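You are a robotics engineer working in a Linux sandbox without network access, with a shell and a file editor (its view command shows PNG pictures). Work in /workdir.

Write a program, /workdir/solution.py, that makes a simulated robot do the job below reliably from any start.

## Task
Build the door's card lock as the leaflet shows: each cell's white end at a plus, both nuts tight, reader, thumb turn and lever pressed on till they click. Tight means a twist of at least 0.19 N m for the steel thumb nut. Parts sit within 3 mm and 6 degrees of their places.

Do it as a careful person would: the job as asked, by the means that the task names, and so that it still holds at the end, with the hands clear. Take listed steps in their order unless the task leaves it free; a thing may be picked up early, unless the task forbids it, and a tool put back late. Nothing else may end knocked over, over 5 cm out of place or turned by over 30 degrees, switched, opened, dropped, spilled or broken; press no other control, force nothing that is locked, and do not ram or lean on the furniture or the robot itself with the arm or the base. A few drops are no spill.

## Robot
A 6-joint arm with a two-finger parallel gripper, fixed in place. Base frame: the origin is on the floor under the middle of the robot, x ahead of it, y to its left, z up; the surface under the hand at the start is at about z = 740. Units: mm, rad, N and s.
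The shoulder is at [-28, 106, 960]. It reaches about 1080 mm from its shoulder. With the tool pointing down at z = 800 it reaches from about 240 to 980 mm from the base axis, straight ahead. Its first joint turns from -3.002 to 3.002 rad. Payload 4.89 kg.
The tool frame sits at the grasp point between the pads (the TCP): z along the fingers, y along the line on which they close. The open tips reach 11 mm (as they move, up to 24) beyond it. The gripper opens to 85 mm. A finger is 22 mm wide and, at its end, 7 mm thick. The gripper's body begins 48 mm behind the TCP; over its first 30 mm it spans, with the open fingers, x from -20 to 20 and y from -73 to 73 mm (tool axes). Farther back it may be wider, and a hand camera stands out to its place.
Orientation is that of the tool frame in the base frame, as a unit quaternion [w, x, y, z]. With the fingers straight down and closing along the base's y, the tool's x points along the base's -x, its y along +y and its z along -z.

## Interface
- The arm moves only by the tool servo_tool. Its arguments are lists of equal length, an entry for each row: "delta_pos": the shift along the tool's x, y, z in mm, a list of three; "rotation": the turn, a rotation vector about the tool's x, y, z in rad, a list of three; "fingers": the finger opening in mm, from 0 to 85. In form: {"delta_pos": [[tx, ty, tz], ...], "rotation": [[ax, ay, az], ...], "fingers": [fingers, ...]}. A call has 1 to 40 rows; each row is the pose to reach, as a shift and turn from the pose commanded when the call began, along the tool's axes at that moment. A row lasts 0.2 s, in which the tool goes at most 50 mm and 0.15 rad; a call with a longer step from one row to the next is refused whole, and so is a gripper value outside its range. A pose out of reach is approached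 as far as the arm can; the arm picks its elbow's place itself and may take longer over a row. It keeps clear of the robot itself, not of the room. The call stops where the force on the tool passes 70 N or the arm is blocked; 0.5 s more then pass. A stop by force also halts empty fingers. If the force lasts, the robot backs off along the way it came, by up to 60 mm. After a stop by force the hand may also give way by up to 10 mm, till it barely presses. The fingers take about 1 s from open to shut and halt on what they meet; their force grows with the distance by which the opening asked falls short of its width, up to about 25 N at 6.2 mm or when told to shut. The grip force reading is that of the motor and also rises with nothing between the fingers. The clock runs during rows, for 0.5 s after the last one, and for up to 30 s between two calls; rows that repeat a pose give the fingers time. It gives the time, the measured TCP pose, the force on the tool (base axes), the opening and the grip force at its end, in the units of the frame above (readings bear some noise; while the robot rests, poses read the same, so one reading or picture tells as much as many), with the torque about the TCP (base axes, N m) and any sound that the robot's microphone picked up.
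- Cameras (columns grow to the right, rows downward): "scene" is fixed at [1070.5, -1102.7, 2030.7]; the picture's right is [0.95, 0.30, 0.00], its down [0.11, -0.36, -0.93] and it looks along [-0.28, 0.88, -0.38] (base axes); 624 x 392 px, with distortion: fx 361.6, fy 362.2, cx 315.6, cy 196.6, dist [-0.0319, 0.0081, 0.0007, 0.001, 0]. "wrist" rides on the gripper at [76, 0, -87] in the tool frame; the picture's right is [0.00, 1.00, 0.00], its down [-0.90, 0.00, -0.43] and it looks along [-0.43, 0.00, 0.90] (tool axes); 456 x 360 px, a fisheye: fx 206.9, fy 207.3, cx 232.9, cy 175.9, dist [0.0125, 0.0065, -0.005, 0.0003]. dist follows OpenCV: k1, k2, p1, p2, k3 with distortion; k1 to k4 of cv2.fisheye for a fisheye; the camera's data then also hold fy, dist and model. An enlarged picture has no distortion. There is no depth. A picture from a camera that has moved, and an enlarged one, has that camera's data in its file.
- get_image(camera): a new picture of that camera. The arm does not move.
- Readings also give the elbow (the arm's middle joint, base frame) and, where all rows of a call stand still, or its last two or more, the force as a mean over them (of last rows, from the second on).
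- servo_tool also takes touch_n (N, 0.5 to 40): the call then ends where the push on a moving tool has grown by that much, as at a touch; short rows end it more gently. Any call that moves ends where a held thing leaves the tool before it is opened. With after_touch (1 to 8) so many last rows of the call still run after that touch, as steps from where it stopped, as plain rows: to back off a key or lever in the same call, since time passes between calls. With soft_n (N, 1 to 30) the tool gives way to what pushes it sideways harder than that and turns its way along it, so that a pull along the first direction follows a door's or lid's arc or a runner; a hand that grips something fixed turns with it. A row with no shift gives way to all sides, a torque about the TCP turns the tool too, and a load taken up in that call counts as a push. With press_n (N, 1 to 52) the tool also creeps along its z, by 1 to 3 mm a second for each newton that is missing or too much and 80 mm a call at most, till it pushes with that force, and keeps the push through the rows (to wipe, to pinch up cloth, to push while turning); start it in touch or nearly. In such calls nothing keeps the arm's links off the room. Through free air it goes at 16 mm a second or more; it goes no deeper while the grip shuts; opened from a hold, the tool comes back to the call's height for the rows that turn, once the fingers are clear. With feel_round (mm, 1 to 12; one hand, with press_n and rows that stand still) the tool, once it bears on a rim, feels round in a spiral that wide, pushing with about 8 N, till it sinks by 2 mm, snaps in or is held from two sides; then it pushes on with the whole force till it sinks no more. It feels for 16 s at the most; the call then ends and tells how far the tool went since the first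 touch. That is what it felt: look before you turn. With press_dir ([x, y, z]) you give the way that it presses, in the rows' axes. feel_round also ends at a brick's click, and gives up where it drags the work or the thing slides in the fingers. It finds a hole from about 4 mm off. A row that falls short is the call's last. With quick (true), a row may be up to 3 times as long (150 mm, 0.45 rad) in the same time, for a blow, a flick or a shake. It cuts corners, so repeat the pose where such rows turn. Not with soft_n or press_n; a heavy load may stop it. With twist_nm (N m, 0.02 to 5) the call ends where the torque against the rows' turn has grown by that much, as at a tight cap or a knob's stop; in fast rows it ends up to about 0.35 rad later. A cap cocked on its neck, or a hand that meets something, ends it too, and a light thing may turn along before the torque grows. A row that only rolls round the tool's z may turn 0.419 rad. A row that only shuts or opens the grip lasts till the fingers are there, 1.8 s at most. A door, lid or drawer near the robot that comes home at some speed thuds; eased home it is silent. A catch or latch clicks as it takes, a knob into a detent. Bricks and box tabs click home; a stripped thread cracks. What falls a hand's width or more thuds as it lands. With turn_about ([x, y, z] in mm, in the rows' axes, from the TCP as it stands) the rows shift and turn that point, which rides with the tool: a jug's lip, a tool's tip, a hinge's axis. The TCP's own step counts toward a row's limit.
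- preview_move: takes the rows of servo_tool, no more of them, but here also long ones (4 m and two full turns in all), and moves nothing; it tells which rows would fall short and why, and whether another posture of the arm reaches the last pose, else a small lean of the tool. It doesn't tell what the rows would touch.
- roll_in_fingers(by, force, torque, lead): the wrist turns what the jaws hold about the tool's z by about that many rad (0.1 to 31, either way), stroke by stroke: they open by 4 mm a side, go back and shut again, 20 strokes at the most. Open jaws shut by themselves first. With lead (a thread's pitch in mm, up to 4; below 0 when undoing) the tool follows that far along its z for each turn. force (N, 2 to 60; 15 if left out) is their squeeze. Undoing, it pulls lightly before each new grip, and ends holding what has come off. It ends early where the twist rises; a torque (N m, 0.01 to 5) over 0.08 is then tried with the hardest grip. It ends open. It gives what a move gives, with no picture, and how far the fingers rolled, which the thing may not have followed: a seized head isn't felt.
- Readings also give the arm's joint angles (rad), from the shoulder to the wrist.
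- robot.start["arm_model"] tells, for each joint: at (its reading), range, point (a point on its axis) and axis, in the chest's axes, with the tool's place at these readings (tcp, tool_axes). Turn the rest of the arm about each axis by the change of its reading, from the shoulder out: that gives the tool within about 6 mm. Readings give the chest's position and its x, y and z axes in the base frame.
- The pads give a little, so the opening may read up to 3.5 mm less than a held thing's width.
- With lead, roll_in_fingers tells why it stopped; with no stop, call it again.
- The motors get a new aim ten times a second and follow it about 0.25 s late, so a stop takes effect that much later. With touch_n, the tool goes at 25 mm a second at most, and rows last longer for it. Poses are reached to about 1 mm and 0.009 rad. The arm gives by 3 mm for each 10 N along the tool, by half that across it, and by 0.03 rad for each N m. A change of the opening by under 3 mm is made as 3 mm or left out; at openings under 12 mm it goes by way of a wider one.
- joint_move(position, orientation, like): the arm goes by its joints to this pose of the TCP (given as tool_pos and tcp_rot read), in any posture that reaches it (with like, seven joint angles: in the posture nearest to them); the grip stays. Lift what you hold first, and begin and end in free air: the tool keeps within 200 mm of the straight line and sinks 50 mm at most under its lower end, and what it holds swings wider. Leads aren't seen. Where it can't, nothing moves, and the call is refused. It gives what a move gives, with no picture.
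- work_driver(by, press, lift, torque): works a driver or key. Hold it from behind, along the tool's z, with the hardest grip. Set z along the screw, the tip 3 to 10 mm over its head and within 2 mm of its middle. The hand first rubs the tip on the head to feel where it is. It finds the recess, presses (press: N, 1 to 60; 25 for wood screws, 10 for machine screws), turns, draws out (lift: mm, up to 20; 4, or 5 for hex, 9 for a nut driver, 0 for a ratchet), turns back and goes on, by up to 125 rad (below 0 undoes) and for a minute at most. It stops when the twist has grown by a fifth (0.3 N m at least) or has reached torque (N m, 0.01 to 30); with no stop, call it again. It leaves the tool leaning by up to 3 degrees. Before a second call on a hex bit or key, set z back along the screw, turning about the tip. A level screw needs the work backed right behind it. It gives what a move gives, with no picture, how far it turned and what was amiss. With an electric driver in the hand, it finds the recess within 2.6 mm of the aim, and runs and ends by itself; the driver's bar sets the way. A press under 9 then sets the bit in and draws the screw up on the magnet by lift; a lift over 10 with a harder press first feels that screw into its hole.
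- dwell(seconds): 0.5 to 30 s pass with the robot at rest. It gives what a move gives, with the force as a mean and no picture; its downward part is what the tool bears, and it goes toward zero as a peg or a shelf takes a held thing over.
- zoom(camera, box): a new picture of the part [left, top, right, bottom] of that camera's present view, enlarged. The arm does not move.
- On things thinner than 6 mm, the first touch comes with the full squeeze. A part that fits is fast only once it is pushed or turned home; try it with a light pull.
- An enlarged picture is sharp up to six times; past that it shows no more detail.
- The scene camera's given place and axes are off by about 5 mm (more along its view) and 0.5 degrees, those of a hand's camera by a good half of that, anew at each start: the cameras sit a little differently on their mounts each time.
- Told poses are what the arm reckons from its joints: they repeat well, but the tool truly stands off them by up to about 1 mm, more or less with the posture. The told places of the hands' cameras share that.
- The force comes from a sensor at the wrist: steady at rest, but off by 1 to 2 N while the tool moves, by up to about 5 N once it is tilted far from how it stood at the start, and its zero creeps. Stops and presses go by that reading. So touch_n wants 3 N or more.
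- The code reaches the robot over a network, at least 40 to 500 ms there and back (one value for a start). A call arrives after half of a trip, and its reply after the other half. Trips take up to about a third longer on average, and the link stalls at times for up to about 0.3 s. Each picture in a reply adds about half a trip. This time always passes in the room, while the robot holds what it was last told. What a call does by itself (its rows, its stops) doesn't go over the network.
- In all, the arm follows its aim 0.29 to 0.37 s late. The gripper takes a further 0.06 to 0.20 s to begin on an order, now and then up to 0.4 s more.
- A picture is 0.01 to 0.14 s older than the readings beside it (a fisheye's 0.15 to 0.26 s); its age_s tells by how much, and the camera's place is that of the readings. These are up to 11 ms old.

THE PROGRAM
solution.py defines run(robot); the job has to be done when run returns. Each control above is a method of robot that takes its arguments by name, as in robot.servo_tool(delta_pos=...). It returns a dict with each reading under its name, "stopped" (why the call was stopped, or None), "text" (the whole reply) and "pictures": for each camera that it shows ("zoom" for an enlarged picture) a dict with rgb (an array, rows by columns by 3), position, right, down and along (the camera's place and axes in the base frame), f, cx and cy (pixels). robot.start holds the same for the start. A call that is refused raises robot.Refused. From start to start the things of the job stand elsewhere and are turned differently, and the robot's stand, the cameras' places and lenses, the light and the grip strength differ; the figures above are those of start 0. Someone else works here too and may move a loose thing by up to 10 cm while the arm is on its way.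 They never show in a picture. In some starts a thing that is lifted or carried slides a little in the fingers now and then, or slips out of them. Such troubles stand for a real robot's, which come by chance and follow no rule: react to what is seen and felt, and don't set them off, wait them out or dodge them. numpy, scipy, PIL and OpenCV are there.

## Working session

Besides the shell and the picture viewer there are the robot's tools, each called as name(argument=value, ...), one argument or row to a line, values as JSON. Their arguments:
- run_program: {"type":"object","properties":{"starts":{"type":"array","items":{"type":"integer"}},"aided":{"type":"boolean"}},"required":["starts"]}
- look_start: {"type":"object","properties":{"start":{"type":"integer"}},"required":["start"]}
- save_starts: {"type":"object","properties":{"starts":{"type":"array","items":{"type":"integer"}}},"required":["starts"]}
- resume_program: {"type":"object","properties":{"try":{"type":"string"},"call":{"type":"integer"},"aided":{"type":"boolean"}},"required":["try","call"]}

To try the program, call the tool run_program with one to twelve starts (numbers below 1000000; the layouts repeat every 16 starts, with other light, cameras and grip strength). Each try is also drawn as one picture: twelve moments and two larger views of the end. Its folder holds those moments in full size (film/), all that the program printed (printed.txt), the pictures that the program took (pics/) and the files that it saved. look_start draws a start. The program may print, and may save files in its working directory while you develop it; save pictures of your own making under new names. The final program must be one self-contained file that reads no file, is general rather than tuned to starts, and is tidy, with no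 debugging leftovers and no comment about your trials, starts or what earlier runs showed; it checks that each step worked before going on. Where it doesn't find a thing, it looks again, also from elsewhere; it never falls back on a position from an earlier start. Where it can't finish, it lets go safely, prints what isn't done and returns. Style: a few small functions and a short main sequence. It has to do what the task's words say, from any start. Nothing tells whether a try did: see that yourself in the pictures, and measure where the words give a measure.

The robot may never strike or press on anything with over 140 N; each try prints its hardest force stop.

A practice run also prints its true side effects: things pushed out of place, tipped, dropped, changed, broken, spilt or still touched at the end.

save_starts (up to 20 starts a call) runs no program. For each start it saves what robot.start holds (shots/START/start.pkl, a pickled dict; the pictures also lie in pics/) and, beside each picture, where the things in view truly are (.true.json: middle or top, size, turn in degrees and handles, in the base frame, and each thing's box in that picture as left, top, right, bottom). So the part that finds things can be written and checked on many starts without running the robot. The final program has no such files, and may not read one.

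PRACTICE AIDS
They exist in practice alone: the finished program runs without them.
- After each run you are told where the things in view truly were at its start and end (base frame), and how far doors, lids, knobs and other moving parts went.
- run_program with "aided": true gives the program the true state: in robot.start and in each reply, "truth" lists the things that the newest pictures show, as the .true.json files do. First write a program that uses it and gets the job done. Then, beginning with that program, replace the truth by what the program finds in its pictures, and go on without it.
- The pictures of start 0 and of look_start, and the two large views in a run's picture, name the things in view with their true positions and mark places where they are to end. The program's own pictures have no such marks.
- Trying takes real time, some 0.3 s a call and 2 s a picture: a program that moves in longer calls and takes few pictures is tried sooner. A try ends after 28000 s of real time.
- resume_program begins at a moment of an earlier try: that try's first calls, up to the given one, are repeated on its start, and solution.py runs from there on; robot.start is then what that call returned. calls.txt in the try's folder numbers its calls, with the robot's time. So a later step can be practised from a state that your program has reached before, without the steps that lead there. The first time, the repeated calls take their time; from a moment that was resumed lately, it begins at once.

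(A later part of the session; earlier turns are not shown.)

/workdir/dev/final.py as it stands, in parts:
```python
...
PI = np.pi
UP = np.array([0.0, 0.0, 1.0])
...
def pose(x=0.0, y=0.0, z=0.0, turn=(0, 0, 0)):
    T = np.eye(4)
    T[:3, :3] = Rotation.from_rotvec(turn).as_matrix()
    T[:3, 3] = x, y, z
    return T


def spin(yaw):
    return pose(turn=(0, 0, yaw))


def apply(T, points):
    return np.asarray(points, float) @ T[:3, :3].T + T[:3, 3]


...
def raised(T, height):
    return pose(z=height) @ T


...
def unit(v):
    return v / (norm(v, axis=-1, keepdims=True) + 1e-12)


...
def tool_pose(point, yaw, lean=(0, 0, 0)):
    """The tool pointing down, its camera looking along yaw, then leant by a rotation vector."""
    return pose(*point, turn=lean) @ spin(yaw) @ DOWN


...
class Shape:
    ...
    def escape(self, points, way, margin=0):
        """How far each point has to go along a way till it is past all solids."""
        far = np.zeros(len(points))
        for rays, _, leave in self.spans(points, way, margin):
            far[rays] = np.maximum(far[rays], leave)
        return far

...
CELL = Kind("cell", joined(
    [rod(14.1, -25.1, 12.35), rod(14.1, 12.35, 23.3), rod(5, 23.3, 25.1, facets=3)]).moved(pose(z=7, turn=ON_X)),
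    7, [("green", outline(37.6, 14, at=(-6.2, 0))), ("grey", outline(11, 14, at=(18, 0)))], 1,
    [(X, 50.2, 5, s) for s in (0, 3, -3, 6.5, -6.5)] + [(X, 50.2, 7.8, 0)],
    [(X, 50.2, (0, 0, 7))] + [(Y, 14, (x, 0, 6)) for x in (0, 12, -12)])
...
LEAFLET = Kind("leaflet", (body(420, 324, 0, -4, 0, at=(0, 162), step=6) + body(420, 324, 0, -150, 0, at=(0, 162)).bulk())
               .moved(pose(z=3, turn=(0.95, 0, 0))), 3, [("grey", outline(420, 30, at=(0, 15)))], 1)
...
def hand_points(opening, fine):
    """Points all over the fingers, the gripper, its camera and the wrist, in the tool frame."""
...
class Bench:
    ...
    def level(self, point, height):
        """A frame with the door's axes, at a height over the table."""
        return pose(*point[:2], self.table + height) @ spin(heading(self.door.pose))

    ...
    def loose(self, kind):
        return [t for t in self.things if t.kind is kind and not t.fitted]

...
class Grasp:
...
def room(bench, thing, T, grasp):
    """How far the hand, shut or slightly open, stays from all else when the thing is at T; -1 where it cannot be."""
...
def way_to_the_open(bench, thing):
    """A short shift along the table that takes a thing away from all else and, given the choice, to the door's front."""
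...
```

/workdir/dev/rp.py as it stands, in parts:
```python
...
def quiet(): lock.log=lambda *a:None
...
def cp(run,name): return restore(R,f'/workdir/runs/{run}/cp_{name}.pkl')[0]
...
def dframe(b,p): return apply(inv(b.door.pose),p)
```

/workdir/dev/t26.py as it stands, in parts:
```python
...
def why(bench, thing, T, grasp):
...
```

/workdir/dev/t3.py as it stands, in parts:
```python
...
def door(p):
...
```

```bash
cd /workdir && cat dev/t52.py; cat dev/rp.py; cat dev/e13.py; cat dev/e6.py; cat dev/mk.sh; cat dev/p9.py
```

```text
from rp import *
from t26 import why
import collections
loud()
for f in sorted(glob.glob('/workdir/runs/0[345]*_start*/cp_0.pkl')):
    run=f.split('/')[-2]
    if int(run.split('start')[1])%16==2 and int(run[:3])>=34:
        b=cp(run,0); L=b.loose(LEAFLET)[0]; print(run,L.middle,apply(L.pose,[0,162*np.cos(.95),0])[:2],np.degrees(heading(L.pose)),apply(inv(L.pose),[631,763,747]))
b=cp(run,7)
th=b.loose(CELL)[0]
for flip in (0,):
    th.pose=pose(631,763,740)@spin(np.radians(28)+flip)
    for skew in (0,0.18,-0.18,0.33,-0.33):
        G=pinching_grasps(th,True,skew)
        print(skew,len(G),collections.Counter(why(b,th,th.pose,g) for g in G))
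"""offline helpers: rebuild views of a run"""
import sys,re,glob,time; sys.path.insert(0,'/workdir/dev')
from lock import *
import lock
from io2 import *
np.set_printoptions(precision=2,suppress=True,linewidth=200)
class R: start={}; Refused=Exception
def quiet(): lock.log=lambda *a:None
def loud(): lock.log=lambda *a:print(*[f"{x:.2f}" if isinstance(x,(float,np.floating)) else x for x in a])
def cp(run,name): return restore(R,f'/workdir/runs/{run}/cp_{name}.pkl')[0]
def calls(run):
    out={};pos=None
    for l in open(f'/workdir/runs/{run}/texts.txt'):
        n,name=l.split()[:2]
        m=re.search(r'\] \[([-\d., ]+)\] \[[-\d., ]+\] \[[-\d., ]+\] ([\d.]+)',l)
        if m: pos=([float(x) for x in m[1].split(',')],float(m[2]))
        out[int(n)]=(name,pos)
    return out
def view(run,n,b,C={}):
    if run not in C: C[run]=calls(run)
    name,(pos,w)=C[run][n]
    f=sorted(glob.glob(f'/workdir/runs/{run}/pics/*_zoom.png'),key=lambda s:int(s.split('/')[-1].split('_')[0]))[zooms(run).index(n)]
    p=load(f); arm=b.arm
    tool=pose(*pos,turn_of(told_camera(p)@inv(arm.mount)))
    return View(p,tool,tool@arm.mount@arm.mount_error,hand_shape(round(w)).moved(tool))
def zooms(run,a=0,z=10**6): return [n for n,(name,_) in calls(run).items() if name=='zoom' and a<=n<=z]
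def dframe(b,p): return apply(inv(b.door.pose),p)


def run(robot):
    bench, _ = restore(robot, '/workdir/runs/051_start220/cp_16.pkl')
    bench.arm.aim, bench.arm.opening = bench.arm.tool, 30
    lever = bench.loose(LEVER)[0]
    lever.pose, lever.astray = seats_of(bench, OUTSIDE[-1])[0], True
    try:
        do(bench, OUTSIDE[-1])
    except Trouble as t:
        log("GAVE UP", t)
    withdraw(bench)
    print("".join(l for l in open("log.txt") if "resid" not in l))


def finish(bench):
    try:
        build(bench) if undone(bench, INSIDE) else [do(bench, step) for step in undone(bench, OUTSIDE)]
        log("ALL DONE", bench.arm.state["clock"], bench.arm.robot.calls)
    except Trouble as t:
        log("GAVE UP", t)
    withdraw(bench)
    checkpoint(bench, "end")


def run(robot):
    bench = Bench(Arm(Spy(robot)))
    bench.calibrate(bench.find_door())
    bench.survey()
    checkpoint(bench, "0")
    finish(bench)
#!/bin/bash
cd /workdir; cat dev/p[0-9].py > dev/lock.py; cat dev/lock.py $1 > solution.py


def log(*a):
    np.set_printoptions(precision=2, suppress=True, linewidth=200)
    open("log.txt", "a").write(" ".join(f"{x:.2f}" if isinstance(x, (float, np.floating)) else str(x) for x in a) + "\n")


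class Spy:
    def __init__(self, robot, calls=0):
        self.robot, self.start, self.calls, self.Refused, self.truth = robot, robot.start, calls, robot.Refused, {}

    def __getattr__(self, name):
        def call(**k):
            self.calls += 1
            if _time.process_time() > 1800 or self.calls > 900:
                log("GAVE UP: dev time limit")
                raise DevAbort()
            r = getattr(self.robot, name)(**k)
            if r.get("truth"):
                self.truth = r["truth"]
            t = r["text"]
            extra = [l for l in t.split("\n") if not l.startswith(("clock", "tool_pos", "tcp_rot", "force", "ft_torque", "grip_", "joint", "elbow", "chest", "mean force"))]
            open("texts.txt", "a").write(f"{self.calls} {name} {[(a, b) for a, b in k.items() if a not in ('delta_pos', 'rotation', 'fingers', 'box')]} {r.get('tool_pos')} {r.get('force')} {r.get('ft_torque')} {r.get('grip_width')} {' | '.join(l for l in extra if not l.startswith('joints allow'))[:500] if name not in ('zoom', 'get_image') else ''}\n")
            return r
        return call


def checkpoint(bench, name, **more):
    import pickle
    arm = bench.arm
    spy = arm.robot
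    K = {id(v): k for k, v in globals().items() if isinstance(v, Kind)}
    pickle.dump(dict(calls=spy.calls, state={k: v for k, v in arm.state.items() if k != "pictures"}, lens=arm.lens, mount=arm.mount, mount_error=arm.mount_error, opening=arm.opening, wood=bench.wood,
                     things=[(K[id(t.kind)], t.pose, ("step", STEPS.index(t.fitted)) if t.fitted in STEPS else t.fitted, t.astray) for t in bench.things], held=bench.things.index(bench.held) if bench.held else None,
                     in_hand=bench.in_hand, more=more, aim=arm.aim, places=bench.places), open(f"cp_{name}.pkl", "wb"))
    log("CHECKPOINT", name, "call", spy.calls)


def restore(robot, path):
    import pickle
    d = pickle.load(open(path, "rb"))
    arm = Arm.__new__(Arm)
    arm.robot, arm.state, arm.lens, arm.mount, arm.mount_error, arm.opening = Spy(robot, d["calls"]), d["state"], d["lens"], d["mount"], d["mount_error"], d["opening"]
    if "tool_pos" in robot.start:
        arm.state = robot.start
    arm.aim, arm.clicked = d.get("aim", arm.tool), False
    bench = Bench(arm)
    bench.places = d.get("places", [])
    bench.wood, bench.things = np.r_[d["wood"], 5.0][:3], [Thing(globals()[k], T, f, a is True) for k, T, f, a in d["things"]]
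    bench.door, bench.in_hand = bench.things[0], d["in_hand"]
    for t in bench.things[1:]:
        if isinstance(t.fitted, tuple):
            t.fitted = STEPS[t.fitted[1]]
        elif t.fitted:
            t.fitted = min((s for s in STEPS if s.kind is t.kind), key=lambda s: norm(seats_of(bench, s)[0][:3, 3] - t.pose[:3, 3]))
    if not any(t.kind is NEIGHBOURS for t in bench.things):
        bench.things.append(Thing(NEIGHBOURS, bench.level(bench.door.pose[:3, 3], 0)))
    bench.held = None if d["held"] is None else bench.things[d["held"]]
    return bench, d["more"]


def after_trouble(bench, thing, trouble):
    checkpoint(bench, f"trouble{bench.arm.robot.calls}")
    log("   truth", [(apply(inv(bench.door.pose), t["centre"]).round().tolist(), round(t["yaw"] - np.degrees(heading(bench.door.pose))), t["tilt"]) for t in bench.arm.robot.truth or [] if thing.kind.name.split()[-1] in t["name"] and "holder" not in t["name"].replace(thing.kind.name, "") and "rest" not in t["name"]])


def after_step(bench, step):
    seat = seats_of(bench, step)[0]
    mid = apply(seat, step.kind.middle)
    near = [t for t in bench.arm.robot.truth or [] if step.kind.name.split()[-1] in t["name"] and "holder" not in t["name"].replace(step.kind.name, "") and "rest" not in t["name"]]
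    if near:
        t = min(near, key=lambda t: norm(np.subtract(t["centre"], mid)))
        log("TRUTH", step.kind.name, (np.subtract(t["centre"], mid) @ bench.door.pose[:3, :3]).round(1), "yaw", round(np.degrees(wrap(np.radians(t["yaw"]) - heading(seat)))), "tilt", t["tilt"])
    log("cpu", _time.process_time(), _time.time() % 10000)
    checkpoint(bench, f"{STEPS.index(step) + 1}")


class DevAbort(Exception):
    pass


import time as _time
STEPS = INSIDE + OUTSIDE
def _miss(T, arm, last=[None]):
    if last[0] != arm.state["clock"]:
        log("   miss", T[:3, 3], np.degrees(turn_of(T)), arm.state["force"], arm.state["clock"])
    last[0] = arm.state["clock"]


log.after_trouble, log.after_step, log.miss = after_trouble, after_step, _miss
import time as _time
T0 = _time.time()


class DevAbort(Exception):
    pass
import ctypes as _ct
for _k in (-3, -1):
    _ct.CDLL(None).mallopt(_k, 1 << (25 if _k == -3 else 28))
```

```bash
cd /workdir && cat dev/p4.py; cat dev/t26.py; cat runs/054_start242/printed.txt; ls runs/054_start242
```

```text
# ---------------------------------------------------------------- the bench

@dataclass(eq=False)
class Thing:
    kind: Kind
    pose: np.ndarray = None
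    fitted: object = None  # the step that put it on the door
    astray: bool = False   # it may lie anywhere and any way up

    @property
    def middle(self):
        return apply(self.pose, self.kind.middle)


def nearest_views(views, point):
    return sorted(views, key=lambda view: norm(view.pixels(apply(inv(view.camera), [point])) / view.rgb.shape[1::-1] - 0.5))


def whiter_ahead(T, views):
    """By how much a cell at T looks whiter at its x end, and greener at the other."""
    along, total = np.array([(x, y, 7) for x in (-21, -18, -15, 15, 18, 21) for y in (-2, 2)]), 0
    for view in views:
        local = apply(inv(view.camera) @ T, along)
        if view.shows(local).all() and not view.cover.hides(apply(T, along), view.camera[:3, 3]).any():
            red, green, _ = np.log(view.rgb[tuple(np.int32(view.pixels(local).round()).T[::-1])] + 12).T
            total += (red - green) @ np.sign(along[:, 0]) / 6
    return total


class Bench:
    """Knows where the door and the parts are."""
    STOCK = {COVER: 1, READER: 1, HOLDER: 1, REST: 1, LEVER: 1, CASSETTE: 1,
             BOARD: 1, MOTOR: 1, BUSH: 1, NUT: 2, TURN: 1, CELL: 4}
    SIZE = (1040, 660)

    def __init__(self, arm):
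        self.arm, self.things, self.door, self.wood = arm, [], None, None
        self.held, self.in_hand = None, None
        self.places, self.snags = [], []  # where parts lay at first; tool poses at which a grip went wrong

    @property
    def table(self):
        return self.door.pose[2, 3] - DOOR.stand

    def solids(self, point, within, *but):
        return joined(t.kind.shape.bulk().moved(t.pose) for t in self.things
                      if t not in but and norm(t.middle - point) < t.kind.radius + within)

    def gaps(self, points, but=None):
        """About how near the points come to each thing that is close to them."""
        near = ((t, points[norm(points - t.middle, axis=1) < t.kind.radius + 30]) for t in self.things if t is not but)
        return {t: t.kind.shape.distance(apply(inv(t.pose), close)) for t, close in near if len(close)}

    def clearance(self, points, but=None):
        return min([30, *self.gaps(points, but).values()])

    def known(self, but):
        return [t for t in self.things if t is not but and not t.astray]

    def mask(self, thing, views):
        """Blanks out the known things in pictures, lest their edges are taken for this thing's."""
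        for view in views:
            view.ignore(t for t in self.known(thing) if t.kind not in (NEIGHBOURS, *BEDS.get(thing.kind, ())))

    def level(self, point, height):
        """A frame with the door's axes, at a height over the table."""
        return pose(*point[:2], self.table + height) @ spin(heading(self.door.pose))

    def guesses(self, thing, views, frame, size, count):
        """Fits of an upright thing, the best first, where nothing else is known to lie."""
        found, kind = [], thing.kind
        free = [c for c in candidates(kind, views, frame, size, self.wood, 3 * count) if not self.taken(thing, c[1])]
        for score, guess in free[:count]:
            near = nearest_views(views, apply(guess, kind.middle))
            for way in (0, PI) if kind is COVER else (0,):
                best = self.refit(thing, guess @ spin(way), near[:1 + (kind.radius > 60)])
                if not self.taken(thing, best.pose):
                    found.append((score + best.sure, best))
        return [best for _, best in sorted(found, key=lambda f: -f[0])]

    def taken(self, thing, T):
        """Whether something else fills that place."""
        column = apply(T, thing.kind.middle) + np.outer(np.arange(0, 30, 5), UP)
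        return any(t.kind.shape.distance(apply(inv(t.pose), column)) < 0
                   for t in self.known(thing) if t.kind is not (RACK if thing.kind.stand else REST))

    def refit(self, thing, guess, views):
        """Fits a thing near a guess: flat where it stands upright with room round it, else at any height and tilt."""
        kind = thing.kind
        if kind is CELL and whiter_ahead(guess, views) < -0.17:
            guess = guess @ tipped(CELL.middle, (0, 0, PI))
        around = self.solids(apply(guess, kind.middle), kind.radius + 60, thing)
        foot = apply(guess, kind.points) * [1, 1, 0] + (self.table + 2) * UP
        upright = guess[2, 2] > 0.998 and abs(guess[2, 3] - self.table - kind.stand) < 2
        if upright and (kind.stand or around.distance(foot) > -0.5):
            guess = pose(*guess[:2, 3], self.table + kind.stand) @ spin(heading(guess))
            slack = (5, 5, 0.3, 0.006, 0.006, 0.15)
        else:
            slack = (5, 5, 3, 0.002 if kind is CELL else 0.1, 0.1, 0.15)
        best = fit(kind.shape + around.moved(inv(guess)), guess, views, slack, np.clip(kind.radius / 6, 3, 12))
        best.pose = raised(best.pose, max(0, self.table - apply(best.pose, kind.points)[:, 2].min()))
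        return best

    def find_door(self):
        arm = self.arm
        bearing = np.arctan2(*(arm.tool[:3, 3] - arm.AXIS)[1::-1])
        views = []
        for swing in 0.7 * np.array([0, -1, 0, 1, 2, 1, 0, -1, -2, -3]):
            ahead = pose(*arm.AXIS) @ spin(bearing + swing) @ pose(620, 0, TABLE + DOOR.stand)
            arm.move(arm.viewpoint(ahead[:3, 3], 400, bearing + swing))
            views.append(arm.look())
            self.wood = wood_colour(views)
            for score, guess in candidates(DOOR, views[-1:], ahead, (700, 1000), self.wood, 2):
                if score < 0.45 and len(views) < 4:
                    break
                arm.move(arm.viewpoint(guess[:3, 3], 400))
                close = [arm.look(guess[:3, 3], 440)]
                guess = candidates(DOOR, close, guess, (120, 120), self.wood, 1)[0][1]
                best = max(fit(DOOR.shape, guess @ spin(way), close, (8, 8, 6, 0.005, 0.005, 0.05), 12) for way in (0, PI))
                log("door", swing, score, best.support, best.pose[:3, 3])
                if best.support > 0.6:
                    self.door = Thing(DOOR, pose(*best.pose[:3, 3]) @ spin(heading(best.pose)), True)
                    self.things.append(self.door)
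                    return close
        raise Trouble("the door was not found")

    def calibrate(self, views):
        """Feels the height of the door's plate, then finds how the camera truly sits from views of the door."""
        arm, door = self.arm, self.door.pose
        facing = heading(door) + PI / 2
        spot = apply(door, [(LEVER_AT + TURN_AT) / 2, 0, tip_reach(0)])
        arm.opening = 0
        arm.move(tool_pose(spot + 100 * UP, facing), tool_pose(spot + 20 * UP, facing))
        if not arm.feel(-45 * UP, 4):
            raise Trouble("the door's plate was not felt")
        door[2, 3] = arm.tool[2, 3] - tip_reach(0)
        arm.opening = 60
        arm.move(raised(arm.aim, 70))
        for u, distance, turn in ((110, 190, 0), (40, 190, 1.6), (0, 360, 1.6),
                                  (0, 360, -1.6), (-40, 190, -1.6), (-100, 190, 0)):
            arm.move(arm.viewpoint(apply(door, [u, 0, 0]), distance, facing + turn))
            views.append(arm.look(apply(door, [u, 0, 0]), 0.8 * distance))
        best = fit(DOOR.shape, door, views, (6, 6, 0.05, 0.001, 0.001, 0.02), 14, (3, 3, 6, 0.005, 0.005, 0.005))
        log("calib", best.support, best.pose[:3, 3], turn_of(best.pose), best.mount[:3, 3], 1000 * turn_of(best.mount))
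        if best.support < 0.7:
            raise Trouble("the pictures of the door do not agree")
        self.door.pose, arm.mount_error = best.pose, best.mount

    def overview(self):
        facing = heading(self.door.pose) + PI / 2
        views = []
        for u, v in ((-390, -190), (-390, 100), (-150, 100), (90, 100), (330, 100), (330, -190), (90, -190), (-150, -190)):
            point = apply(self.door.pose, [u, v, -DOOR.stand])
            self.travel(self.arm.viewpoint(point, 430, facing))
            views.append(self.arm.look(point, 350))
        return views

    def survey(self):
        """Finds the leaflet and all the parts."""
        middle, views = self.door.pose[:3, 3], self.overview()
        behind = self.level(apply(self.door.pose, [0, 160 + LEAFLET.middle[1], 0]), 0)
        self.things += [Thing(LEAFLET, f.pose) for f in self.guesses(Thing(LEAFLET), views, behind, (400, 180), 3)[:1]]
        self.things.append(Thing(NEIGHBOURS, self.level(middle, 0)))
        out_of_sight = self.door.pose @ pose(0, -150, -300)
        for kind, number in self.STOCK.items():
            self.mask(Thing(kind), views)
            found = self.guesses(Thing(kind), views, self.level(middle, kind.stand), self.SIZE, 2 * number + 5)
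            for _ in range(number):
                thing = Thing(kind, out_of_sight, astray=True)
                found = [f for f in found if not self.taken(thing, f.pose)]
                if found:
                    log("survey", kind.name, found[0].sure, apply(inv(self.door.pose), found[0].pose[:3, 3]))
                    thing = Thing(kind, found[0].pose, astray=found.pop(0).sure < 0.4)
                self.things.append(thing)
            if kind is LEVER:
                self.things += [Thing(k, out_of_sight) for k in (RACK, LONG, SHORT)]
                self.find_rack()
        self.places = [t.middle for t in self.known(None) if t.kind in self.STOCK]

    def find_rack(self):
        """The lever shows where the spindles' block stands, and so where the spindles are that were left in it."""
        lever, rack = self.loose(LEVER)[0], self.loose(RACK)[0]
        self.locate(lever)
        rack.pose = lever.pose @ pose(-ON_RACK[LEVER], 0, -LEVER.stand)
        for spindle in self.loose(LONG) + self.loose(SHORT):
            if not spindle.astray:
                spindle.pose = rack.pose @ pose(ON_RACK[spindle.kind], 0, spindle.kind.stand)
        return rack.pose

    def loose(self, kind):
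        return [t for t in self.things if t.kind is kind and not t.fitted]

    def free_places(self, thing):
        """Poses for a thing on the table, between the places where things lay: within easy reach, with room all round."""
        spots = [(a + b) / 2 for a, b in product(self.places, repeat=2) if a[0] <= b[0]]
        spots = [spot for spot in spots if 380 < norm((spot - self.arm.AXIS)[:2]) < 780]
        foot = np.vstack([thing.kind.points, thing.kind.points / 2]) * [1, 1, 0] + 2 * UP
        ranked = []
        for spot in spots:
            around = self.solids(spot, thing.kind.radius + 50, thing)
            for way in range(4):
                T = self.level(spot, 0) @ spin(way * PI / 2)
                gap = around.distance(apply(T, foot))
                if gap > 12:
                    ranked.append((norm(spot - thing.middle) - 12 * min(gap, 50), T))
        ranked.sort(key=lambda r: r[0])
        return [T @ spin(turn) for _, T in ranked[:24] for turn in ((0, PI / 4) if thing.kind.radius < 50 else (0,))]

    def ground(self, points, margin):
        """The height of whatever lies under each point, grown by a margin."""
        feet, heights = points * [1, 1, 0] + self.table * UP, np.full(len(points), float(margin))
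        for t in self.things:
            near = np.flatnonzero(norm((points - t.middle)[:, :2], axis=1) < t.kind.radius + 2 * margin)
            if t is not self.held:
                tops = t.kind.shape.escape(apply(inv(t.pose), feet[near]), t.pose[2, :3], margin)
                heights[near] = np.maximum(heights[near], tops)
        return self.table + heights

    def in_the_open(self, point):
        return self.ground(point[None], 0)[0] < self.table + 130 and 300 < norm((point - self.arm.AXIS)[:2]) < 1120

    def route(self, *goals, droop=0):
        """Poses that lead over the goals and clear everything; what the hand holds is kept low, with room to slide."""
        arm, path = self.arm, [self.arm.aim]
        points, pace, floor = hand_points(round(max(arm.opening, arm.state["grip_width"])), 7), 3, 45
        if self.held:
            kind = self.held.kind
            slid = apply(self.in_hand, kind.points) + [0, 0, kind.height / 4]
            points, pace, floor = np.vstack([points, apply(self.in_hand, kind.points), slid[::2]]), 2, 18
        for goal in goals:
            path += arm.line(path[-1], goal, 12)
        swept = np.vstack([apply(T, points) for T in path])
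        lifts = (np.maximum(self.ground(swept, 12), self.table + floor) - swept[:, 2]).reshape(len(path), -1).max(1)
        heights = [T[2, 3] + (lift + droop if self.held else max(lift, 0)) for T, lift in zip(path, lifts)]
        stops = [0, *range(0, len(path), pace), len(path) - 1, len(path) - 1]
        return [raised(path[k], max(heights[max(0, k - pace):k + pace + 1]) - path[k][2, 3]) for k in stops]

    def travel(self, goal, droop=0):
        """Goes up, over and down; a part is taken round the front of the door where that keeps it lower."""
        routes = [self.route(goal, droop=droop)]
        if self.held:
            across = apply(inv(self.door.pose) @ goal @ self.in_hand, self.held.kind.middle)[1]
            front = pose(*-(across + 70 + self.held.kind.radius) * self.door.pose[:3, 1]) @ goal
            routes += [self.route(front, goal, droop=droop)] if abs(across) < 60 and self.arm.reaches(front) else []
            routes.sort(key=lambda route: sum(((T @ self.in_hand)[2, 3] - self.table) ** 2 for T in route))
        self.arm.move(*routes[0], goal, speed=32 if self.held else 48)

    def look_down(self, point, distance, size, yaw=None, aside=0):
        """Takes a picture of a point from above, or from as near to that as there is room."""
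        points, homeward = hand_points(self.arm.opening, 12), unit(self.arm.AXIS - point * [1, 1, 0])
        for retreat in (0, 50, 100, 160):
            for tool in self.arm.viewpoints(point + aside + retreat * homeward, distance, yaw):
                if self.clearance(apply(tool, points)) > 15:
                    self.travel(tool)
                    return self.arm.look(point, size)
        raise Trouble("there is no room to look from")

    def inspect(self, thing):
        """Looks closely at the place where a thing stood upright; gives the pictures if it is still there."""
        kind, middle, views = thing.kind, thing.middle, []
        distance, size = max(260 + self.table - middle[2], 2 * kind.radius), 2 * kind.radius + 60
        for aside in (0, -90):
            views.append(self.look_down(middle, distance, size, aside=aside * self.door.pose[:3, 1]))
            self.mask(thing, views[-1:])
            best = self.refit(thing, thing.pose, views)
            log("inspect", kind.name, best.sure, best.support, (inv(thing.pose) @ best.pose)[:3, 3])
            if best.sure < 0.7:
                frame = self.level(middle, thing.pose[2, 3] - self.table)
                best = max([best] + self.guesses(thing, views[::-1], frame, (50, 50), 3)[:1])
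                log("   again", best.sure, best.support, (inv(thing.pose) @ best.pose)[:3, 3])
            if best.sure > 0.55:
                thing.pose = best.pose
                return views

    def rate(self, thing, guess, views, depth):
        """Fits a thing freely. It is less sure as it sinks towards `depth` into the table or other things."""
        kind, centred = thing.kind, guess @ pose(*thing.kind.middle)
        around = self.solids(centred[:3, 3], kind.radius + 60, thing)
        shape = kind.shape.moved(pose(*-kind.middle)) + around.moved(inv(centred))
        best = fit(shape, centred, views, (5, 5, 5, 0.2, 0.2, 0.2), np.clip(kind.radius / 4, 5, 12))
        best.pose = plainest(kind, best.pose @ pose(*-kind.middle))
        points = apply(best.pose, kind.points)
        in_hollow = joined(t.kind.hollows.moved(t.pose) for t in self.things).escape(points, UP, 2) > 0
        sunk = max(self.table - points[:, 2].min(), -around.distance(np.where(in_hollow[:, None], 1e3, points)))
        best.sure *= np.clip((depth - sunk) / 5, 0, 1)
        if kind is CELL:
            best.sure *= min(1, abs(whiter_ahead(best.pose, views)) / 0.2 / len(views))
        return best

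    def hunches(self, thing, views, point, size, heights, count):
        """For each way that a thing may lie, its likeliest poses as (score, pose); known things are left aside."""
        self.mask(thing, views)
        for lie, in_lie in lies_of(thing.kind):
            found = [c for z in heights for c in candidates(lie, views, self.level(point, z), size, self.wood, count)]
            yield from ((score, T @ in_lie) for score, T in sorted(found, key=lambda c: -c[0])[:count + 1])

    def leads(self, thing, views, point, size):
        """The places that are most worth a close look for a thing."""
        found, places = [], []
        for score, guess in self.hunches(thing, views, point, size, (0, DOOR.stand), 3 + len(views) // 2):
            best = self.rate(thing, guess, nearest_views(views, apply(guess, thing.kind.middle))[:1], 25)
            found.append((score + best.sure, apply(best.pose, thing.kind.middle)))
        for merit, place in sorted(found, key=lambda f: -f[0]):
            if merit > 0.8 and self.in_the_open(place) and all(norm((place - other)[:2]) > 30 for other in places):
                places.append(place)
        log("leads", [apply(inv(self.door.pose), p).round() for p in places[:5]])
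        return places[:5]

    def examine(self, thing, point, hint, leeway=30):
        """Looks from three sides for a thing that lies near a point, any way up; gives the best fit and the pictures."""
        kind, turn = thing.kind, CHANCE.uniform(0, PI)
        distance, size = max(270, 2 * kind.radius), 2 * kind.radius + 80
        views = [self.look_down(point, distance, size, aside=apply(spin(turn + way), [65, 0, 0])) for way in (0, 2.1, 4.2)]

        def merit(found):
            return (found.sure - 0.33) * len(kind.shape.seen_from((inv(found.pose) @ views[0].camera)[:3, 3]))

        guesses = [T for _, T in self.hunches(thing, views, point, (80, 80), range(0, 80, 10), 2)] + [hint]
        best = max((self.rate(thing, guess, views, 9) for guess in guesses), key=merit)
        for over in (OVER, (0, PI, 0), (0, 0, PI)):
            best = max(best, self.rate(thing, best.pose @ tipped(kind.middle, over), views, 9), key=merit)
        for _ in range(12):
            if 0.25 < best.sure < 0.75:
                shake = tipped(apply(best.pose, kind.middle), CHANCE.normal(0, (0.25, 0.25, 0.03)))
                best = max(best, self.rate(thing, raised(shake @ best.pose, CHANCE.normal(2, 4)), views, 9), key=merit)
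        log("examine", kind.name, best.sure, apply(best.pose, kind.middle), "door", apply(inv(self.door.pose) @ best.pose, kind.middle), "tilt", np.degrees(np.arccos(best.pose[2, 2].clip(-1, 1))))
        middle = apply(best.pose, kind.middle)
        if best.sure > 0.45 and norm((middle - point)[:2]) > leeway:
            return self.examine(thing, middle, best.pose, 2 * leeway)
        return best, views

    def whereabouts(self, thing):
        """Places to look for a thing: where it was, round that place, and then all over the bench."""
        place = np.r_[thing.middle[:2], max(thing.middle[2], self.table)]
        if thing.astray:
            yield place
        yield from self.leads(thing, [self.look_down(place, 420, 350)], place, (330, 330))[:3]
        if thing.kind in (LONG, SHORT):
            yield apply(self.find_rack(), thing.kind.middle + [ON_RACK[thing.kind], 0, thing.kind.stand])
        yield from self.leads(thing, self.overview(), self.door.pose[:3, 3], self.SIZE)

    def locate(self, thing):
        """Finds a loose thing, and gives pictures of it."""
        views, sightings = not thing.astray and self.inspect(thing), []
        if views:
            return views
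        for place in self.whereabouts(thing):
            best, views = self.examine(thing, place, thing.pose)
            if best.sure > 0.45:
                sightings.append((best.sure - norm(place - thing.middle) / 2000, best, views))
            if best.sure > 0.6:
                sightings = sightings[-1:]
                break
        if not sightings:
            for other in self.things:
                other.astray |= other.kind in self.STOCK and not other.fitted
            raise Lost(f"the {thing.kind.name} was not found")
        _, best, views = max(sightings, key=lambda s: s[0])
        thing.pose, thing.astray = self.refit(thing, best.pose, views).pose, False
        return views
from rp import *
import collections
def why(bench, thing, T, grasp):
    arm, tool, hand = bench.arm, T @ grasp.tool, hand_points(grasp.width + grasp.gape + 5, 3)
    if not handy(tool): return 'handy'
    if not (arm.reaches(tool) and arm.reaches(raised(tool, 100))): return 'reach'
    points, joints = apply(tool, np.vstack([hand, hand_points(grasp.width, 3)])), arm.posture(tool)[2]
    if points[:, 2].min() < bench.table + 0.4: return 'table'
    if (bench.ground(joints, 60) > joints[:, 2]).any(): return 'joints'
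    if thing.kind.shape.escape(apply(grasp.tool, hand), way_out(tool) @ T[:3, :3]).any(): return 'self'
    d=[(t.kind.shape.distance(apply(inv(t.pose),points)),t.kind.name) for t in bench.things if t is not thing]
    return 'ok' if min(d)[0]>0.5 else min(d)[1]
if __name__=='__main__':
  run,c,kind=sys.argv[1],sys.argv[2],globals()[sys.argv[3]]
  b=cp(run,c); quiet(); th=b.loose(kind)[0]
  print(dframe(b,th.middle),(inv(b.door.pose)@th.pose)[:3,:3])
  for tt in (False,True):
    G=pinching_grasps(th,tt)
    print(len(G),collections.Counter(why(b,th,th.pose,g) for g in G))
    ok=[g for g in G if why(b,th,th.pose,g)=='ok']
    seats=b.free_places(th) if tt else seats_of(b,next(s for s in STEPS if s.kind is kind))
    print(len(seats),collections.Counter(why(b,th,raised(s@g.rest,4.5),g) for g in ok[::1+len(ok)//40] for s in seats))
cell: there is no way to take the cell
cell: there is no way to take the cell
cell: there is no way to take the cell
cell: there is no way to take the cell
cell: there is no way to take the cell
cell: there is no way to take the cell
cell: there is no way to take the cell
cell: there is no way to take the cell
cell: there is no way to take the cell
cell: there is no way to take the cell
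cell: there is no way to take the cell
cell: there is no way to take the cell
cell: there is no way to take the cell
cell: there is no way to take the cell
Stopped: the cell could not be fitted.
Not fitted: cell, cell, cell, lock cover, thumb nut, thumb nut, nylon bush, card reader, thumb turn, lever.
calls.txt
film
film.png
pics
printed.txt
solution.py
```

```bash
cd /workdir && cat dev/p3.py; grep -n "LEAFLET" -A6 dev/p1.py | head -60
```

```text
# ---------------------------------------------------------------- the arm

def tip_reach(opening):
    """How far the fingertips stand beyond the TCP."""
    return np.interp(opening, [0, 14, 24, 32, 42, 56, 66, 75, 85], [24.3, 24.6, 24.3, 23.6, 22.4, 19.9, 17.7, 14.9, 11.1])


def hand_boxes(opening):
    """The fingers and the gripper's body as boxes (x size, y size, y middle, z from, z to) in the tool frame."""
    tip = tip_reach(opening)
    layers = [(22, 7.5, 0, 5), (22, 15, 5, 36), (30, 34, 36, 60)]
    knuckles = np.interp(opening, [0, 23, 50, 85], [126, 132, 136, 146])
    return [(wide, thick, side * (opening + thick) / 2, tip - top, tip - low)
            for wide, thick, low, top in layers for side in (1, -1)] + [(42, knuckles, 0, -78, -48)]


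@lru_cache
def hand_points(opening, fine):
    """Points all over the fingers, the gripper, its camera and the wrist, in the tool frame."""
    boxes = [(0, *box, fine * (1 + k // 2)) for k, box in enumerate(hand_boxes(opening))]
    boxes += [(82, 40, 34, 0, -118, -75, 14), (0, 130, 18, 0, -125, -95, 14), (-40, 36, 46, 0, -122, -74, 14),
              (0, 84, 50, 0, -250, -83, 25), (0, 50, 84, 0, -250, -78, 25)]
    return np.vstack([list(product(*(np.linspace(low, high, int((high - low) / step) + 2) for low, high in
                                     ((x - a / 2, x + a / 2), (y - b / 2, y + b / 2), (z0, z1)))))
                      for x, a, b, y, z0, z1, step in boxes])


@lru_cache
def hand_shape(opening):
    return joined(body(a + 1, b + 1, 0, z0, z1 + 0.5, at=(0, y), step=99).bulk() for a, b, y, z0, z1 in hand_boxes(opening))


class Arm:
    """Moves the tool to poses in the base frame and takes pictures."""
    AXIS, SHOULDER, SIDEWAYS, WRIST, TOOL, STRETCH, ROLL = np.array([60.0, 0, 0]), 960, 134, 100, 242, 806, 2.9

    def __init__(self, robot):
        self.robot, self.state, self.opening = robot, robot.start, 85.0
        self.lens = robot.start["pictures"]["wrist"]
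        self.mount = inv(self.tool) @ told_camera(self.lens)
        self.mount_error, self.aim, self.clicked = np.eye(4), self.tool, False

    @property
    def tool(self):
        return pose(*self.state["tool_pos"], Rotation.from_quat(np.roll(self.state["tcp_rot"], -1)).as_rotvec())

    def posture(self, tool):
        """The first joint's angle, the wrist's roll, and the middles of the wrist's first joint and the forearm's end."""
        wrist = tool[:3, 3] - self.TOOL * tool[:3, 2] - self.AXIS
        swing = np.arctan2(wrist[1], wrist[0]) - np.arcsin(self.SIDEWAYS / max(norm(wrist[:2]), self.SIDEWAYS))
        sideways = np.array([-np.sin(swing), np.cos(swing), 0])
        outward = unit(np.cross(tool[:3, 2], sideways))
        roll = np.arctan2(outward @ tool[:3, 1], -outward @ tool[:3, 0])
        return swing, roll, self.AXIS + wrist - self.WRIST * outward - np.outer([0, self.SIDEWAYS], sideways)

    def reaches(self, tool):
        _, roll, joints = self.posture(tool)
        return abs(roll) < self.ROLL and 200 < norm(joints[1] - self.AXIS - self.SHOULDER * UP) < self.STRETCH

    def call(self, control, **arguments):
        """Runs a control that moves the robot; tells why it stopped, if it did."""
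        try:
            self.state = getattr(self.robot, control)(**arguments)
        except self.robot.Refused as refusal:
            raise Trouble(f"a move was refused: {refusal}")
        self.aim = self.tool
        for sound in " ".join(line for line in self.state["text"].splitlines() if line.startswith("heard")).split():
            self.clicked = "snap" in sound or self.clicked and "pop" not in sound
        return self.state["stopped"]

    def servo(self, poses, **options):
        """Runs rows through these poses. `aim` follows the commanded pose, which the tool reaches only roughly."""
        steps = [inv(self.aim) @ T for T in poses]
        stopped = self.call("servo_tool", delta_pos=[T[:3, 3].tolist() for T in steps],
                            rotation=[turn_of(T).tolist() for T in steps], fingers=[self.opening] * len(steps), **options)
        shift, turn = poses[-1][:3, 3] - self.tool[:3, 3], turn_of(poses[-1] @ inv(self.tool))
        log("      resid", shift, 1000 * turn, bool(self.state["stopped"]), options)
        if "press_n" not in options:
            shift, turn = (np.where(np.abs(d) < 2 * most, d.clip(-most, most), 0)
                           for d, most in ((shift, 0.7), (turn, 0.006)))
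            self.aim = pose(*self.tool[:3, 3] + shift, turn_of(pose(turn=turn) @ self.tool))
        return stopped

    def line(self, start, goal, speed):
        """Poses from start to goal, easing in and out; the wrist rolls the way that keeps it off its stops."""
        (yaw0, lean0), (yaw1, lean1) = yaw_and_lean(start), yaw_and_lean(goal)
        (swing0, roll0, _), (swing1, roll1, _) = self.posture(start), self.posture(goal)
        rough = wrap(swing1 - swing0) - (roll1 - roll0)
        turn = rough + wrap(yaw1 - yaw0 - rough)
        shift = goal[:3, 3] - start[:3, 3]
        count = int(1.3 * max(norm(shift), 340 * (abs(turn) + norm(lean1 - lean0))) / speed) + 1
        times = np.arange(1, count + 1) / count
        return [tool_pose(start[:3, 3] + t * shift, yaw0 + t * turn, lean0 + t * (lean1 - lean0))
                for t in times - 0.25 * np.sin(2 * PI * times) / (2 * PI)]

    def move(self, *goals, speed=48):
        rows, start = [], self.aim
        for goal in goals:
            rows, start = rows + self.line(start, goal, speed), goal
        while rows:
            count = 20 if len(rows) > 38 or norm(turn_of(inv(self.tool) @ rows[min(20, len(rows) - 1)])) > 1.2 else 38
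            part, rows = rows[:count], rows[count:]
            stopped = self.servo(part + part[-1:] * (1 if rows else 2))
            if not stopped and norm(self.state["force"]) < 8 and 3 < norm(part[-1][:3, 3] - self.tool[:3, 3]) < 25:
                stopped = self.servo(part[-1:] * 3)
            if norm(self.state["force"]) > 14:
                raise Trouble("the hand has met something")
            if stopped or norm(part[-1][:3, 3] - self.tool[:3, 3]) > 8:
                raise Trouble(stopped or "the arm cannot get there")

    def look(self, point=None, size=0):
        """A picture of `size` mm round a point, or of all that the hand camera sees."""
        mount = self.mount @ self.mount_error
        if point is None:
            picture = self.robot.get_image(camera="wrist")["pictures"]["wrist"]
        else:
            local = apply(inv(self.tool @ mount), [point])
            half = np.clip(self.lens["f"] * np.arctan(size / 2 / norm(local)), 20, 110)
            middle = np.clip(lens_pixels(self.lens, local)[0], half, np.subtract(self.lens["rgb"].shape[1::-1], half))
            picture = self.robot.zoom(camera="wrist", box=np.r_[middle - half, middle + half].tolist())["pictures"]["zoom"]
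        tool = pose(*self.state["tool_pos"], turn_of(told_camera(picture) @ inv(self.mount)))
        return View(picture, tool, tool @ mount, hand_shape(round(self.state["grip_width"])).moved(tool))

    def viewpoints(self, point, distance, yaw=None):
        """Poses from which the camera looks down on a point, the handiest first."""
        outward = unit((point - self.AXIS) * [1, 1, 0])
        wish = yaw_and_lean(self.tool)[0] if yaw is None else yaw
        ways = sorted(product(np.arange(0, 1.01, 0.1), np.arange(-PI, PI, PI / 8)), key=lambda c: 8 * c[0] + abs(c[1]))
        tools = (tool_pose(point, wish + turn, lean * np.cross(outward, UP)) @ pose(*-self.mount[:3, 3] - distance * UP)
                 for lean, turn in ways)
        return filter(self.reaches, tools)

    def viewpoint(self, point, distance, yaw=None):
        for tool in self.viewpoints(point, distance, yaw):
            return tool
        raise Trouble("there is no place to look from")

    def settle(self, goal, point):
        """Goes to a pose; as the arm aims in whole millimetres, steps on till a point of the tool is nearest its place."""
        self.move(goal, speed=10)
        for _ in range(3):
            steps = np.round(0.88 * (apply(goal, point) - apply(self.tool, point)) * [1, 1, 0])
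            if steps.any():
                self.servo([pose(*steps) @ self.aim] * 3)

    def wiggle(self):
        """Leans lightly on what was touched and shifts to and fro by a millimetre, so that a part finds its hole."""
        star = [(0, 0), (1, 0), (0, 1), (-1, 0), (0, -1), (1, 0), (1, 1), (0, 0), (-1, 1), (0, 1),
                (0, 0), (-1, 0), (-1, -1), (0, 0), (1, -1), (0, -1), (0, 0)]
        self.servo([pose(x, y, -1) @ self.aim for x, y in star for _ in range(2)])

    def grip(self, opening):
        self.opening = float(opening)
        self.servo([self.aim] * 3)
        return self.state["grip_width"]

    def feel(self, shift, force, step=3.0):
        """Shifts the tool until it touches something; tells whether it did."""
        count = min(int(norm(shift) / step) + 1, 39)
        rows = [pose(*shift * (k + 1) / count) @ self.aim for k in range(count)]
        return bool(self.servo(rows + rows[-1:], touch_n=force))
301:LEAFLET = Kind("leaflet", (body(420, 324, 0, -4, 0, at=(0, 162), step=6) + body(420, 324, 0, -150, 0, at=(0, 162)).bulk())
302-               .moved(pose(z=3, turn=(0.95, 0, 0))), 3, [("grey", outline(420, 30, at=(0, 15)))], 1)
303-NEIGHBOURS = Kind("neighbours", joined(  # the other work to the left and right, which the hand keeps off
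304-    [body(300, 800, 0, 0, 30, at=(-615, 0), step=9), body(300, 800, 0, 0, 200, at=(600, 0), step=9)]), 0, [], 1)
305-BEDS = {CELL: (HOLDER, REST), LEVER: (RACK,)}  # things whose edges run close beside those of what lies in them
306-
307-
--
357:            for mask in [self.new_areas] + [self.new_edges] * (thing.kind is LEAFLET) if len(spots) else []:
358-                cv2.fillConvexPoly(mask, cv2.convexHull(spots), 0)
359-
360-    def nearest_edges(self, local, tangents, reach):
361-        """For points in the camera's frame: the nearest edge's pixel, the normal and how clear the edge is."""
362-        uv = self.pixels(local)
363-        along = unit(self.pixels(local + 0.1 * tangents) - uv)
```

```bash
cd /workdir && cat dev/t36.py; sed -n 215,260p runs/054_start242/calls.txt | cut -c1-100; ls runs/054_start242/pics | wc -l; ls runs/054_start242/film
```

```text
"""t36.py RUN first last [step]: zoom pictures of a final run by call number"""
import sys,glob,cv2,numpy as np
sys.path.insert(0,'/workdir/dev')
from io2 import *
d='/workdir/runs/'+sys.argv[1]
calls=[int(l.split()[0]) for l in open(d+'/calls.txt') if l[0].isdigit() and l.split()[-1]=='zoom']
fs=sorted(glob.glob(d+'/pics/*_zoom.png'),key=lambda s:int(s.split('/')[-1].split('_')[0]))
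ims=[]
for c,f in zip(calls,fs):
    if int(sys.argv[2])<=c<=int(sys.argv[3]):
        p=load(f); im=cv2.resize(np.uint8(255*(np.asarray(p['rgb'])[::-1,::-1]/255)**0.75),(340,340),interpolation=cv2.INTER_AREA)
        cv2.putText(im,f"{c} z{p['position'][2]:.0f}",(3,16),0,0.6,(255,255,0),2); ims.append(im)
print(len(calls),len(fs),len(ims))
save('m.png',tile(ims[:12],4))
215 629.5 s servo_tool
216 634.7 s servo_tool
217 638.8 s servo_tool
218 639.0 s zoom
219 663.4 s servo_tool
220 665.2 s servo_tool
221 668.5 s servo_tool
222 668.8 s zoom
223 672.1 s servo_tool
224 672.5 s zoom
225 675.6 s servo_tool
226 675.9 s zoom
227 697.0 s servo_tool
228 698.9 s servo_tool
229 701.5 s servo_tool
230 701.9 s zoom
231 705.3 s servo_tool
232 705.6 s zoom
233 708.8 s servo_tool
234 709.1 s zoom
235 731.3 s servo_tool
236 733.2 s servo_tool
237 736.3 s servo_tool
238 736.6 s zoom
239 739.7 s servo_tool
240 740.0 s zoom
241 743.4 s servo_tool
242 743.7 s zoom
243 763.9 s servo_tool
244 765.8 s servo_tool
245 769.0 s servo_tool
246 769.4 s zoom
247 772.5 s servo_tool
248 772.8 s zoom
249 776.0 s servo_tool
250 776.3 s zoom
251 796.3 s servo_tool
252 798.2 s servo_tool
253 801.4 s servo_tool
254 801.7 s zoom
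255 804.8 s servo_tool
256 805.1 s zoom
257 808.3 s servo_tool
258 808.6 s zoom
259 828.2 s servo_tool
260 830.2 s servo_tool
222
00_0s.png
01_29s.png
02_65s.png
03_90s.png
04_165s.png
05_215s.png
06_316s.png
07_398s.png
08_502s.png
09_663s.png
10_926s.png
11_1058s.png
```

View /workdir/runs/054_start242/film.png

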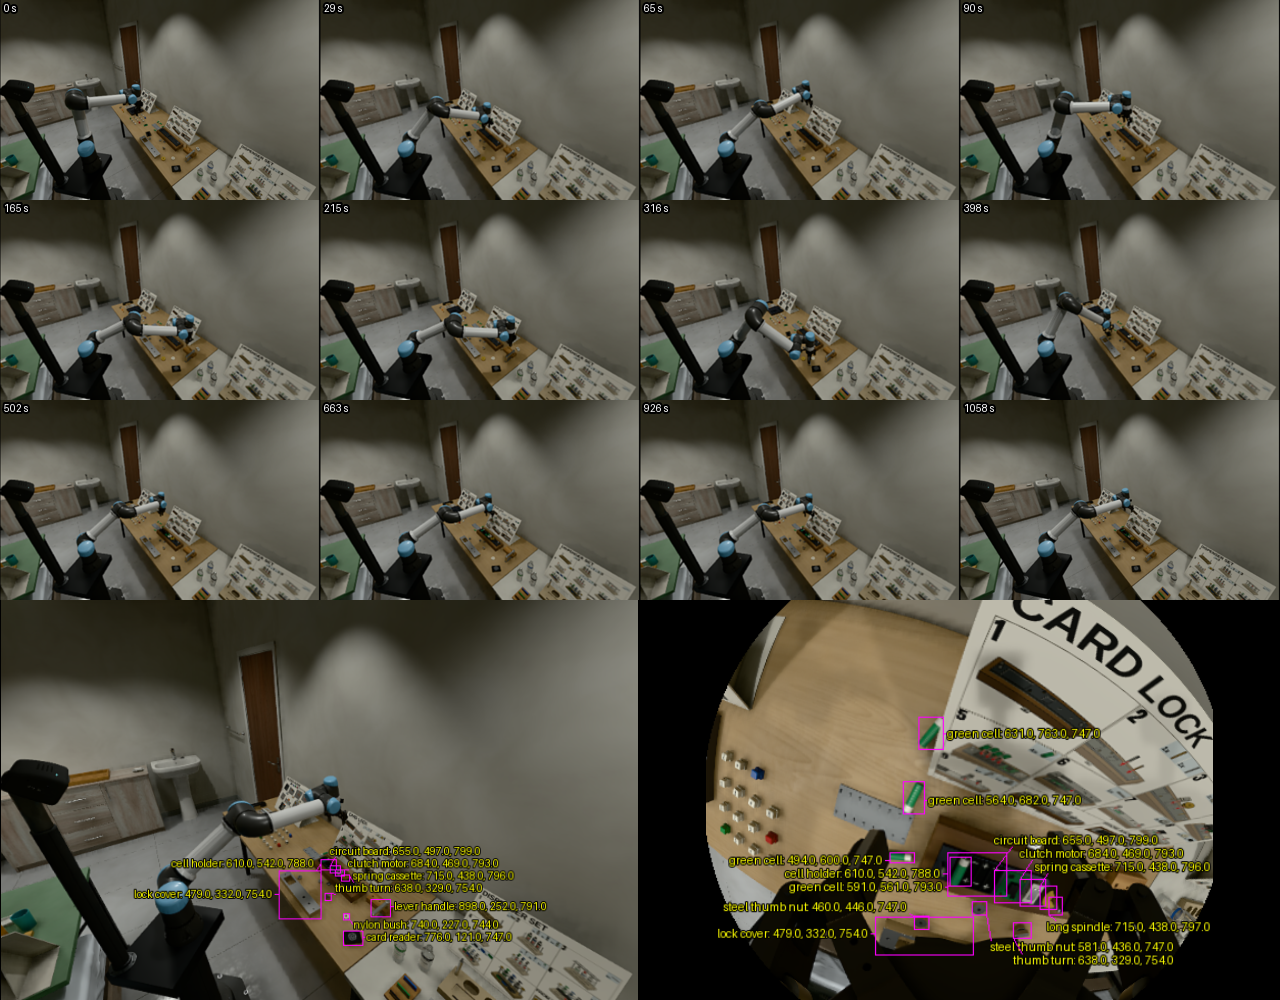

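```bash
cd /workdir/dev && cat > t53.py <<'E'
from rp import *
from t26 import why
import collections
quiet()
b=cp('040_start82',7)
th=b.loose(CELL)[0]
th.pose=pose(631,763,740)@spin(np.radians(28))
L=b.loose(LEAFLET)[0]
print('cell in leaflet frame',apply(inv(L.pose),apply(th.pose,[[-24,0,7],[24,0,7]])),'door',dframe(b,th.middle), norm((th.middle-b.arm.AXIS)[:2]))
print('outward in door frame',unit((th.middle-b.arm.AXIS)*[1,1,0])@b.door.pose[:3,:3])
def pg(bench, thing, lean, nearer, swing):
    outward = apply(spin(swing),unit((thing.middle - bench.arm.AXIS) * [1, 1, 0]))
    spot = bench.level(apply(thing.pose, thing.kind.points.mean(0)) - nearer * thing.kind.radius * outward, 0)[:3, 3]
    for yaw in np.arange(0, 2 * PI, PI / 8):
        tool = tool_pose((0, 0, 0), yaw, lean * np.cross(outward, UP))
        points = apply(tool, hand_points(0, 3))
        tool = pose(*spot - points[points[:, 2] < points[:, 2].min() + 2].mean(0)) @ tool
        height = thing.kind.shape.escape(apply(inv(thing.pose) @ tool, hand_points(5, 3)), thing.pose[2, :3]).max()
        if height > 1:
            yield Grasp(0, inv(thing.pose) @ raised(tool, height + 0.5), 0, np.eye(4))
way=way_to_the_open(b,th); print('way',way@b.door.pose[:3,:3])
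for swing in (0,-0.5,-1,-1.5,0.5):
  for lean in (0,0.3,0.6,0.75,0.9):
    for nearer in (0,0.3):
        G=list(pg(b,th,lean,nearer,swing))
        c=[min(room(b,th,T,g) for T in (th.pose,pose(*way)@th.pose)) for g in G]
        print(swing,lean,nearer,len(G),round(max(c,default=-9),1),dict(collections.Counter(why(b,th,th.pose,g) for g in G)))
E
python t53.py
```

```text
cell in leaflet frame [[-229.85   39.18    6.68]
 [-215.09   84.85    6.78]] door [-233.67  170.47  -42.86] 953.0005246588272
outward in door frame [-0.14  0.99  0.  ]
way [-33.9   -8.69   0.01]
0 0 0 16 -1 {'reach': 16}
0 0 0.3 16 -1 {'reach': 16}
0 0.3 0 16 -1 {'leaflet': 15, 'reach': 1}
0 0.3 0.3 16 -1 {'leaflet': 15, 'reach': 1}
0 0.6 0 16 -1 {'leaflet': 15, 'reach': 1}
0 0.6 0.3 16 -1 {'leaflet': 15, 'reach': 1}
0 0.75 0 16 -1 {'leaflet': 11, 'handy': 4, 'reach': 1}
0 0.75 0.3 16 -1 {'leaflet': 11, 'handy': 4, 'reach': 1}
0 0.9 0 15 -1 {'handy': 8, 'reach': 4, 'leaflet': 3}
0 0.9 0.3 16 -1 {'handy': 8, 'reach': 4, 'table': 1, 'leaflet': 3}
-0.5 0 0 16 -1 {'reach': 16}
-0.5 0 0.3 16 -1 {'reach': 16}
-0.5 0.3 0 16 -1 {'leaflet': 15, 'reach': 1}
-0.5 0.3 0.3 16 -1 {'leaflet': 15, 'reach': 1}
-0.5 0.6 0 16 -1 {'leaflet': 15, 'reach': 1}
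-0.5 0.6 0.3 16 -1 {'leaflet': 15, 'reach': 1}
-0.5 0.75 0 16 -1 {'leaflet': 9, 'handy': 6, 'reach': 1}
-0.5 0.75 0.3 16 -1 {'leaflet': 9, 'handy': 6, 'reach': 1}
-0.5 0.9 0 16 -1 {'reach': 4, 'leaflet': 6, 'handy': 6}
-0.5 0.9 0.3 16 -1 {'joints': 1, 'reach': 3, 'leaflet': 6, 'handy': 6}
-1 0 0 16 -1 {'reach': 16}
-1 0 0.3 16 -1 {'reach': 16}
-1 0.3 0 16 -1 {'reach': 16}
-1 0.3 0.3 16 -1 {'reach': 16}
-1 0.6 0 16 -1 {'leaflet': 15, 'reach': 1}
-1 0.6 0.3 16 -1 {'leaflet': 15, 'reach': 1}
-1 0.75 0 16 -1 {'leaflet': 9, 'handy': 6, 'reach': 1}
-1 0.75 0.3 16 -0.5 {'leaflet': 9, 'handy': 6, 'reach': 1}
-1 0.9 0 16 -1 {'reach': 4, 'leaflet': 6, 'handy': 6}
-1 0.9 0.3 16 1.0 {'reach': 4, 'leaflet': 5, 'handy': 6, 'ok': 1}
-1.5 0 0 16 -1 {'reach': 16}
-1.5 0 0.3 16 -1 {'reach': 16}
-1.5 0.3 0 16 -1 {'reach': 16}
-1.5 0.3 0.3 16 -1 {'reach': 16}
-1.5 0.6 0 16 -1 {'reach': 16}
-1.5 0.6 0.3 16 -1 {'reach': 16}
-1.5 0.75 0 16 -1 {'reach': 12, 'handy': 4}
-1.5 0.75 0.3 16 -1 {'reach': 12, 'handy': 4}
-1.5 0.9 0 15 -1 {'reach': 7, 'handy': 8}
-1.5 0.9 0.3 15 -1 {'reach': 7, 'handy': 8}
0.5 0 0 16 -1 {'reach': 16}
0.5 0 0.3 16 -1 {'reach': 16}
0.5 0.3 0 16 -1 {'leaflet': 15, 'reach': 1}
0.5 0.3 0.3 16 -1 {'leaflet': 15, 'reach': 1}
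0.5 0.6 0 16 -1 {'leaflet': 15, 'reach': 1}
0.5 0.6 0.3 16 -1 {'leaflet': 15, 'reach': 1}
0.5 0.75 0 16 -1 {'handy': 4, 'leaflet': 11, 'reach': 1}
0.5 0.75 0.3 16 -1 {'handy': 4, 'leaflet': 11, 'reach': 1}
0.5 0.9 0 16 -1 {'handy': 8, 'joints': 2, 'reach': 3, 'leaflet': 3}
0.5 0.9 0.3 16 -1 {'handy': 8, 'joints': 2, 'reach': 3, 'leaflet': 3}
```

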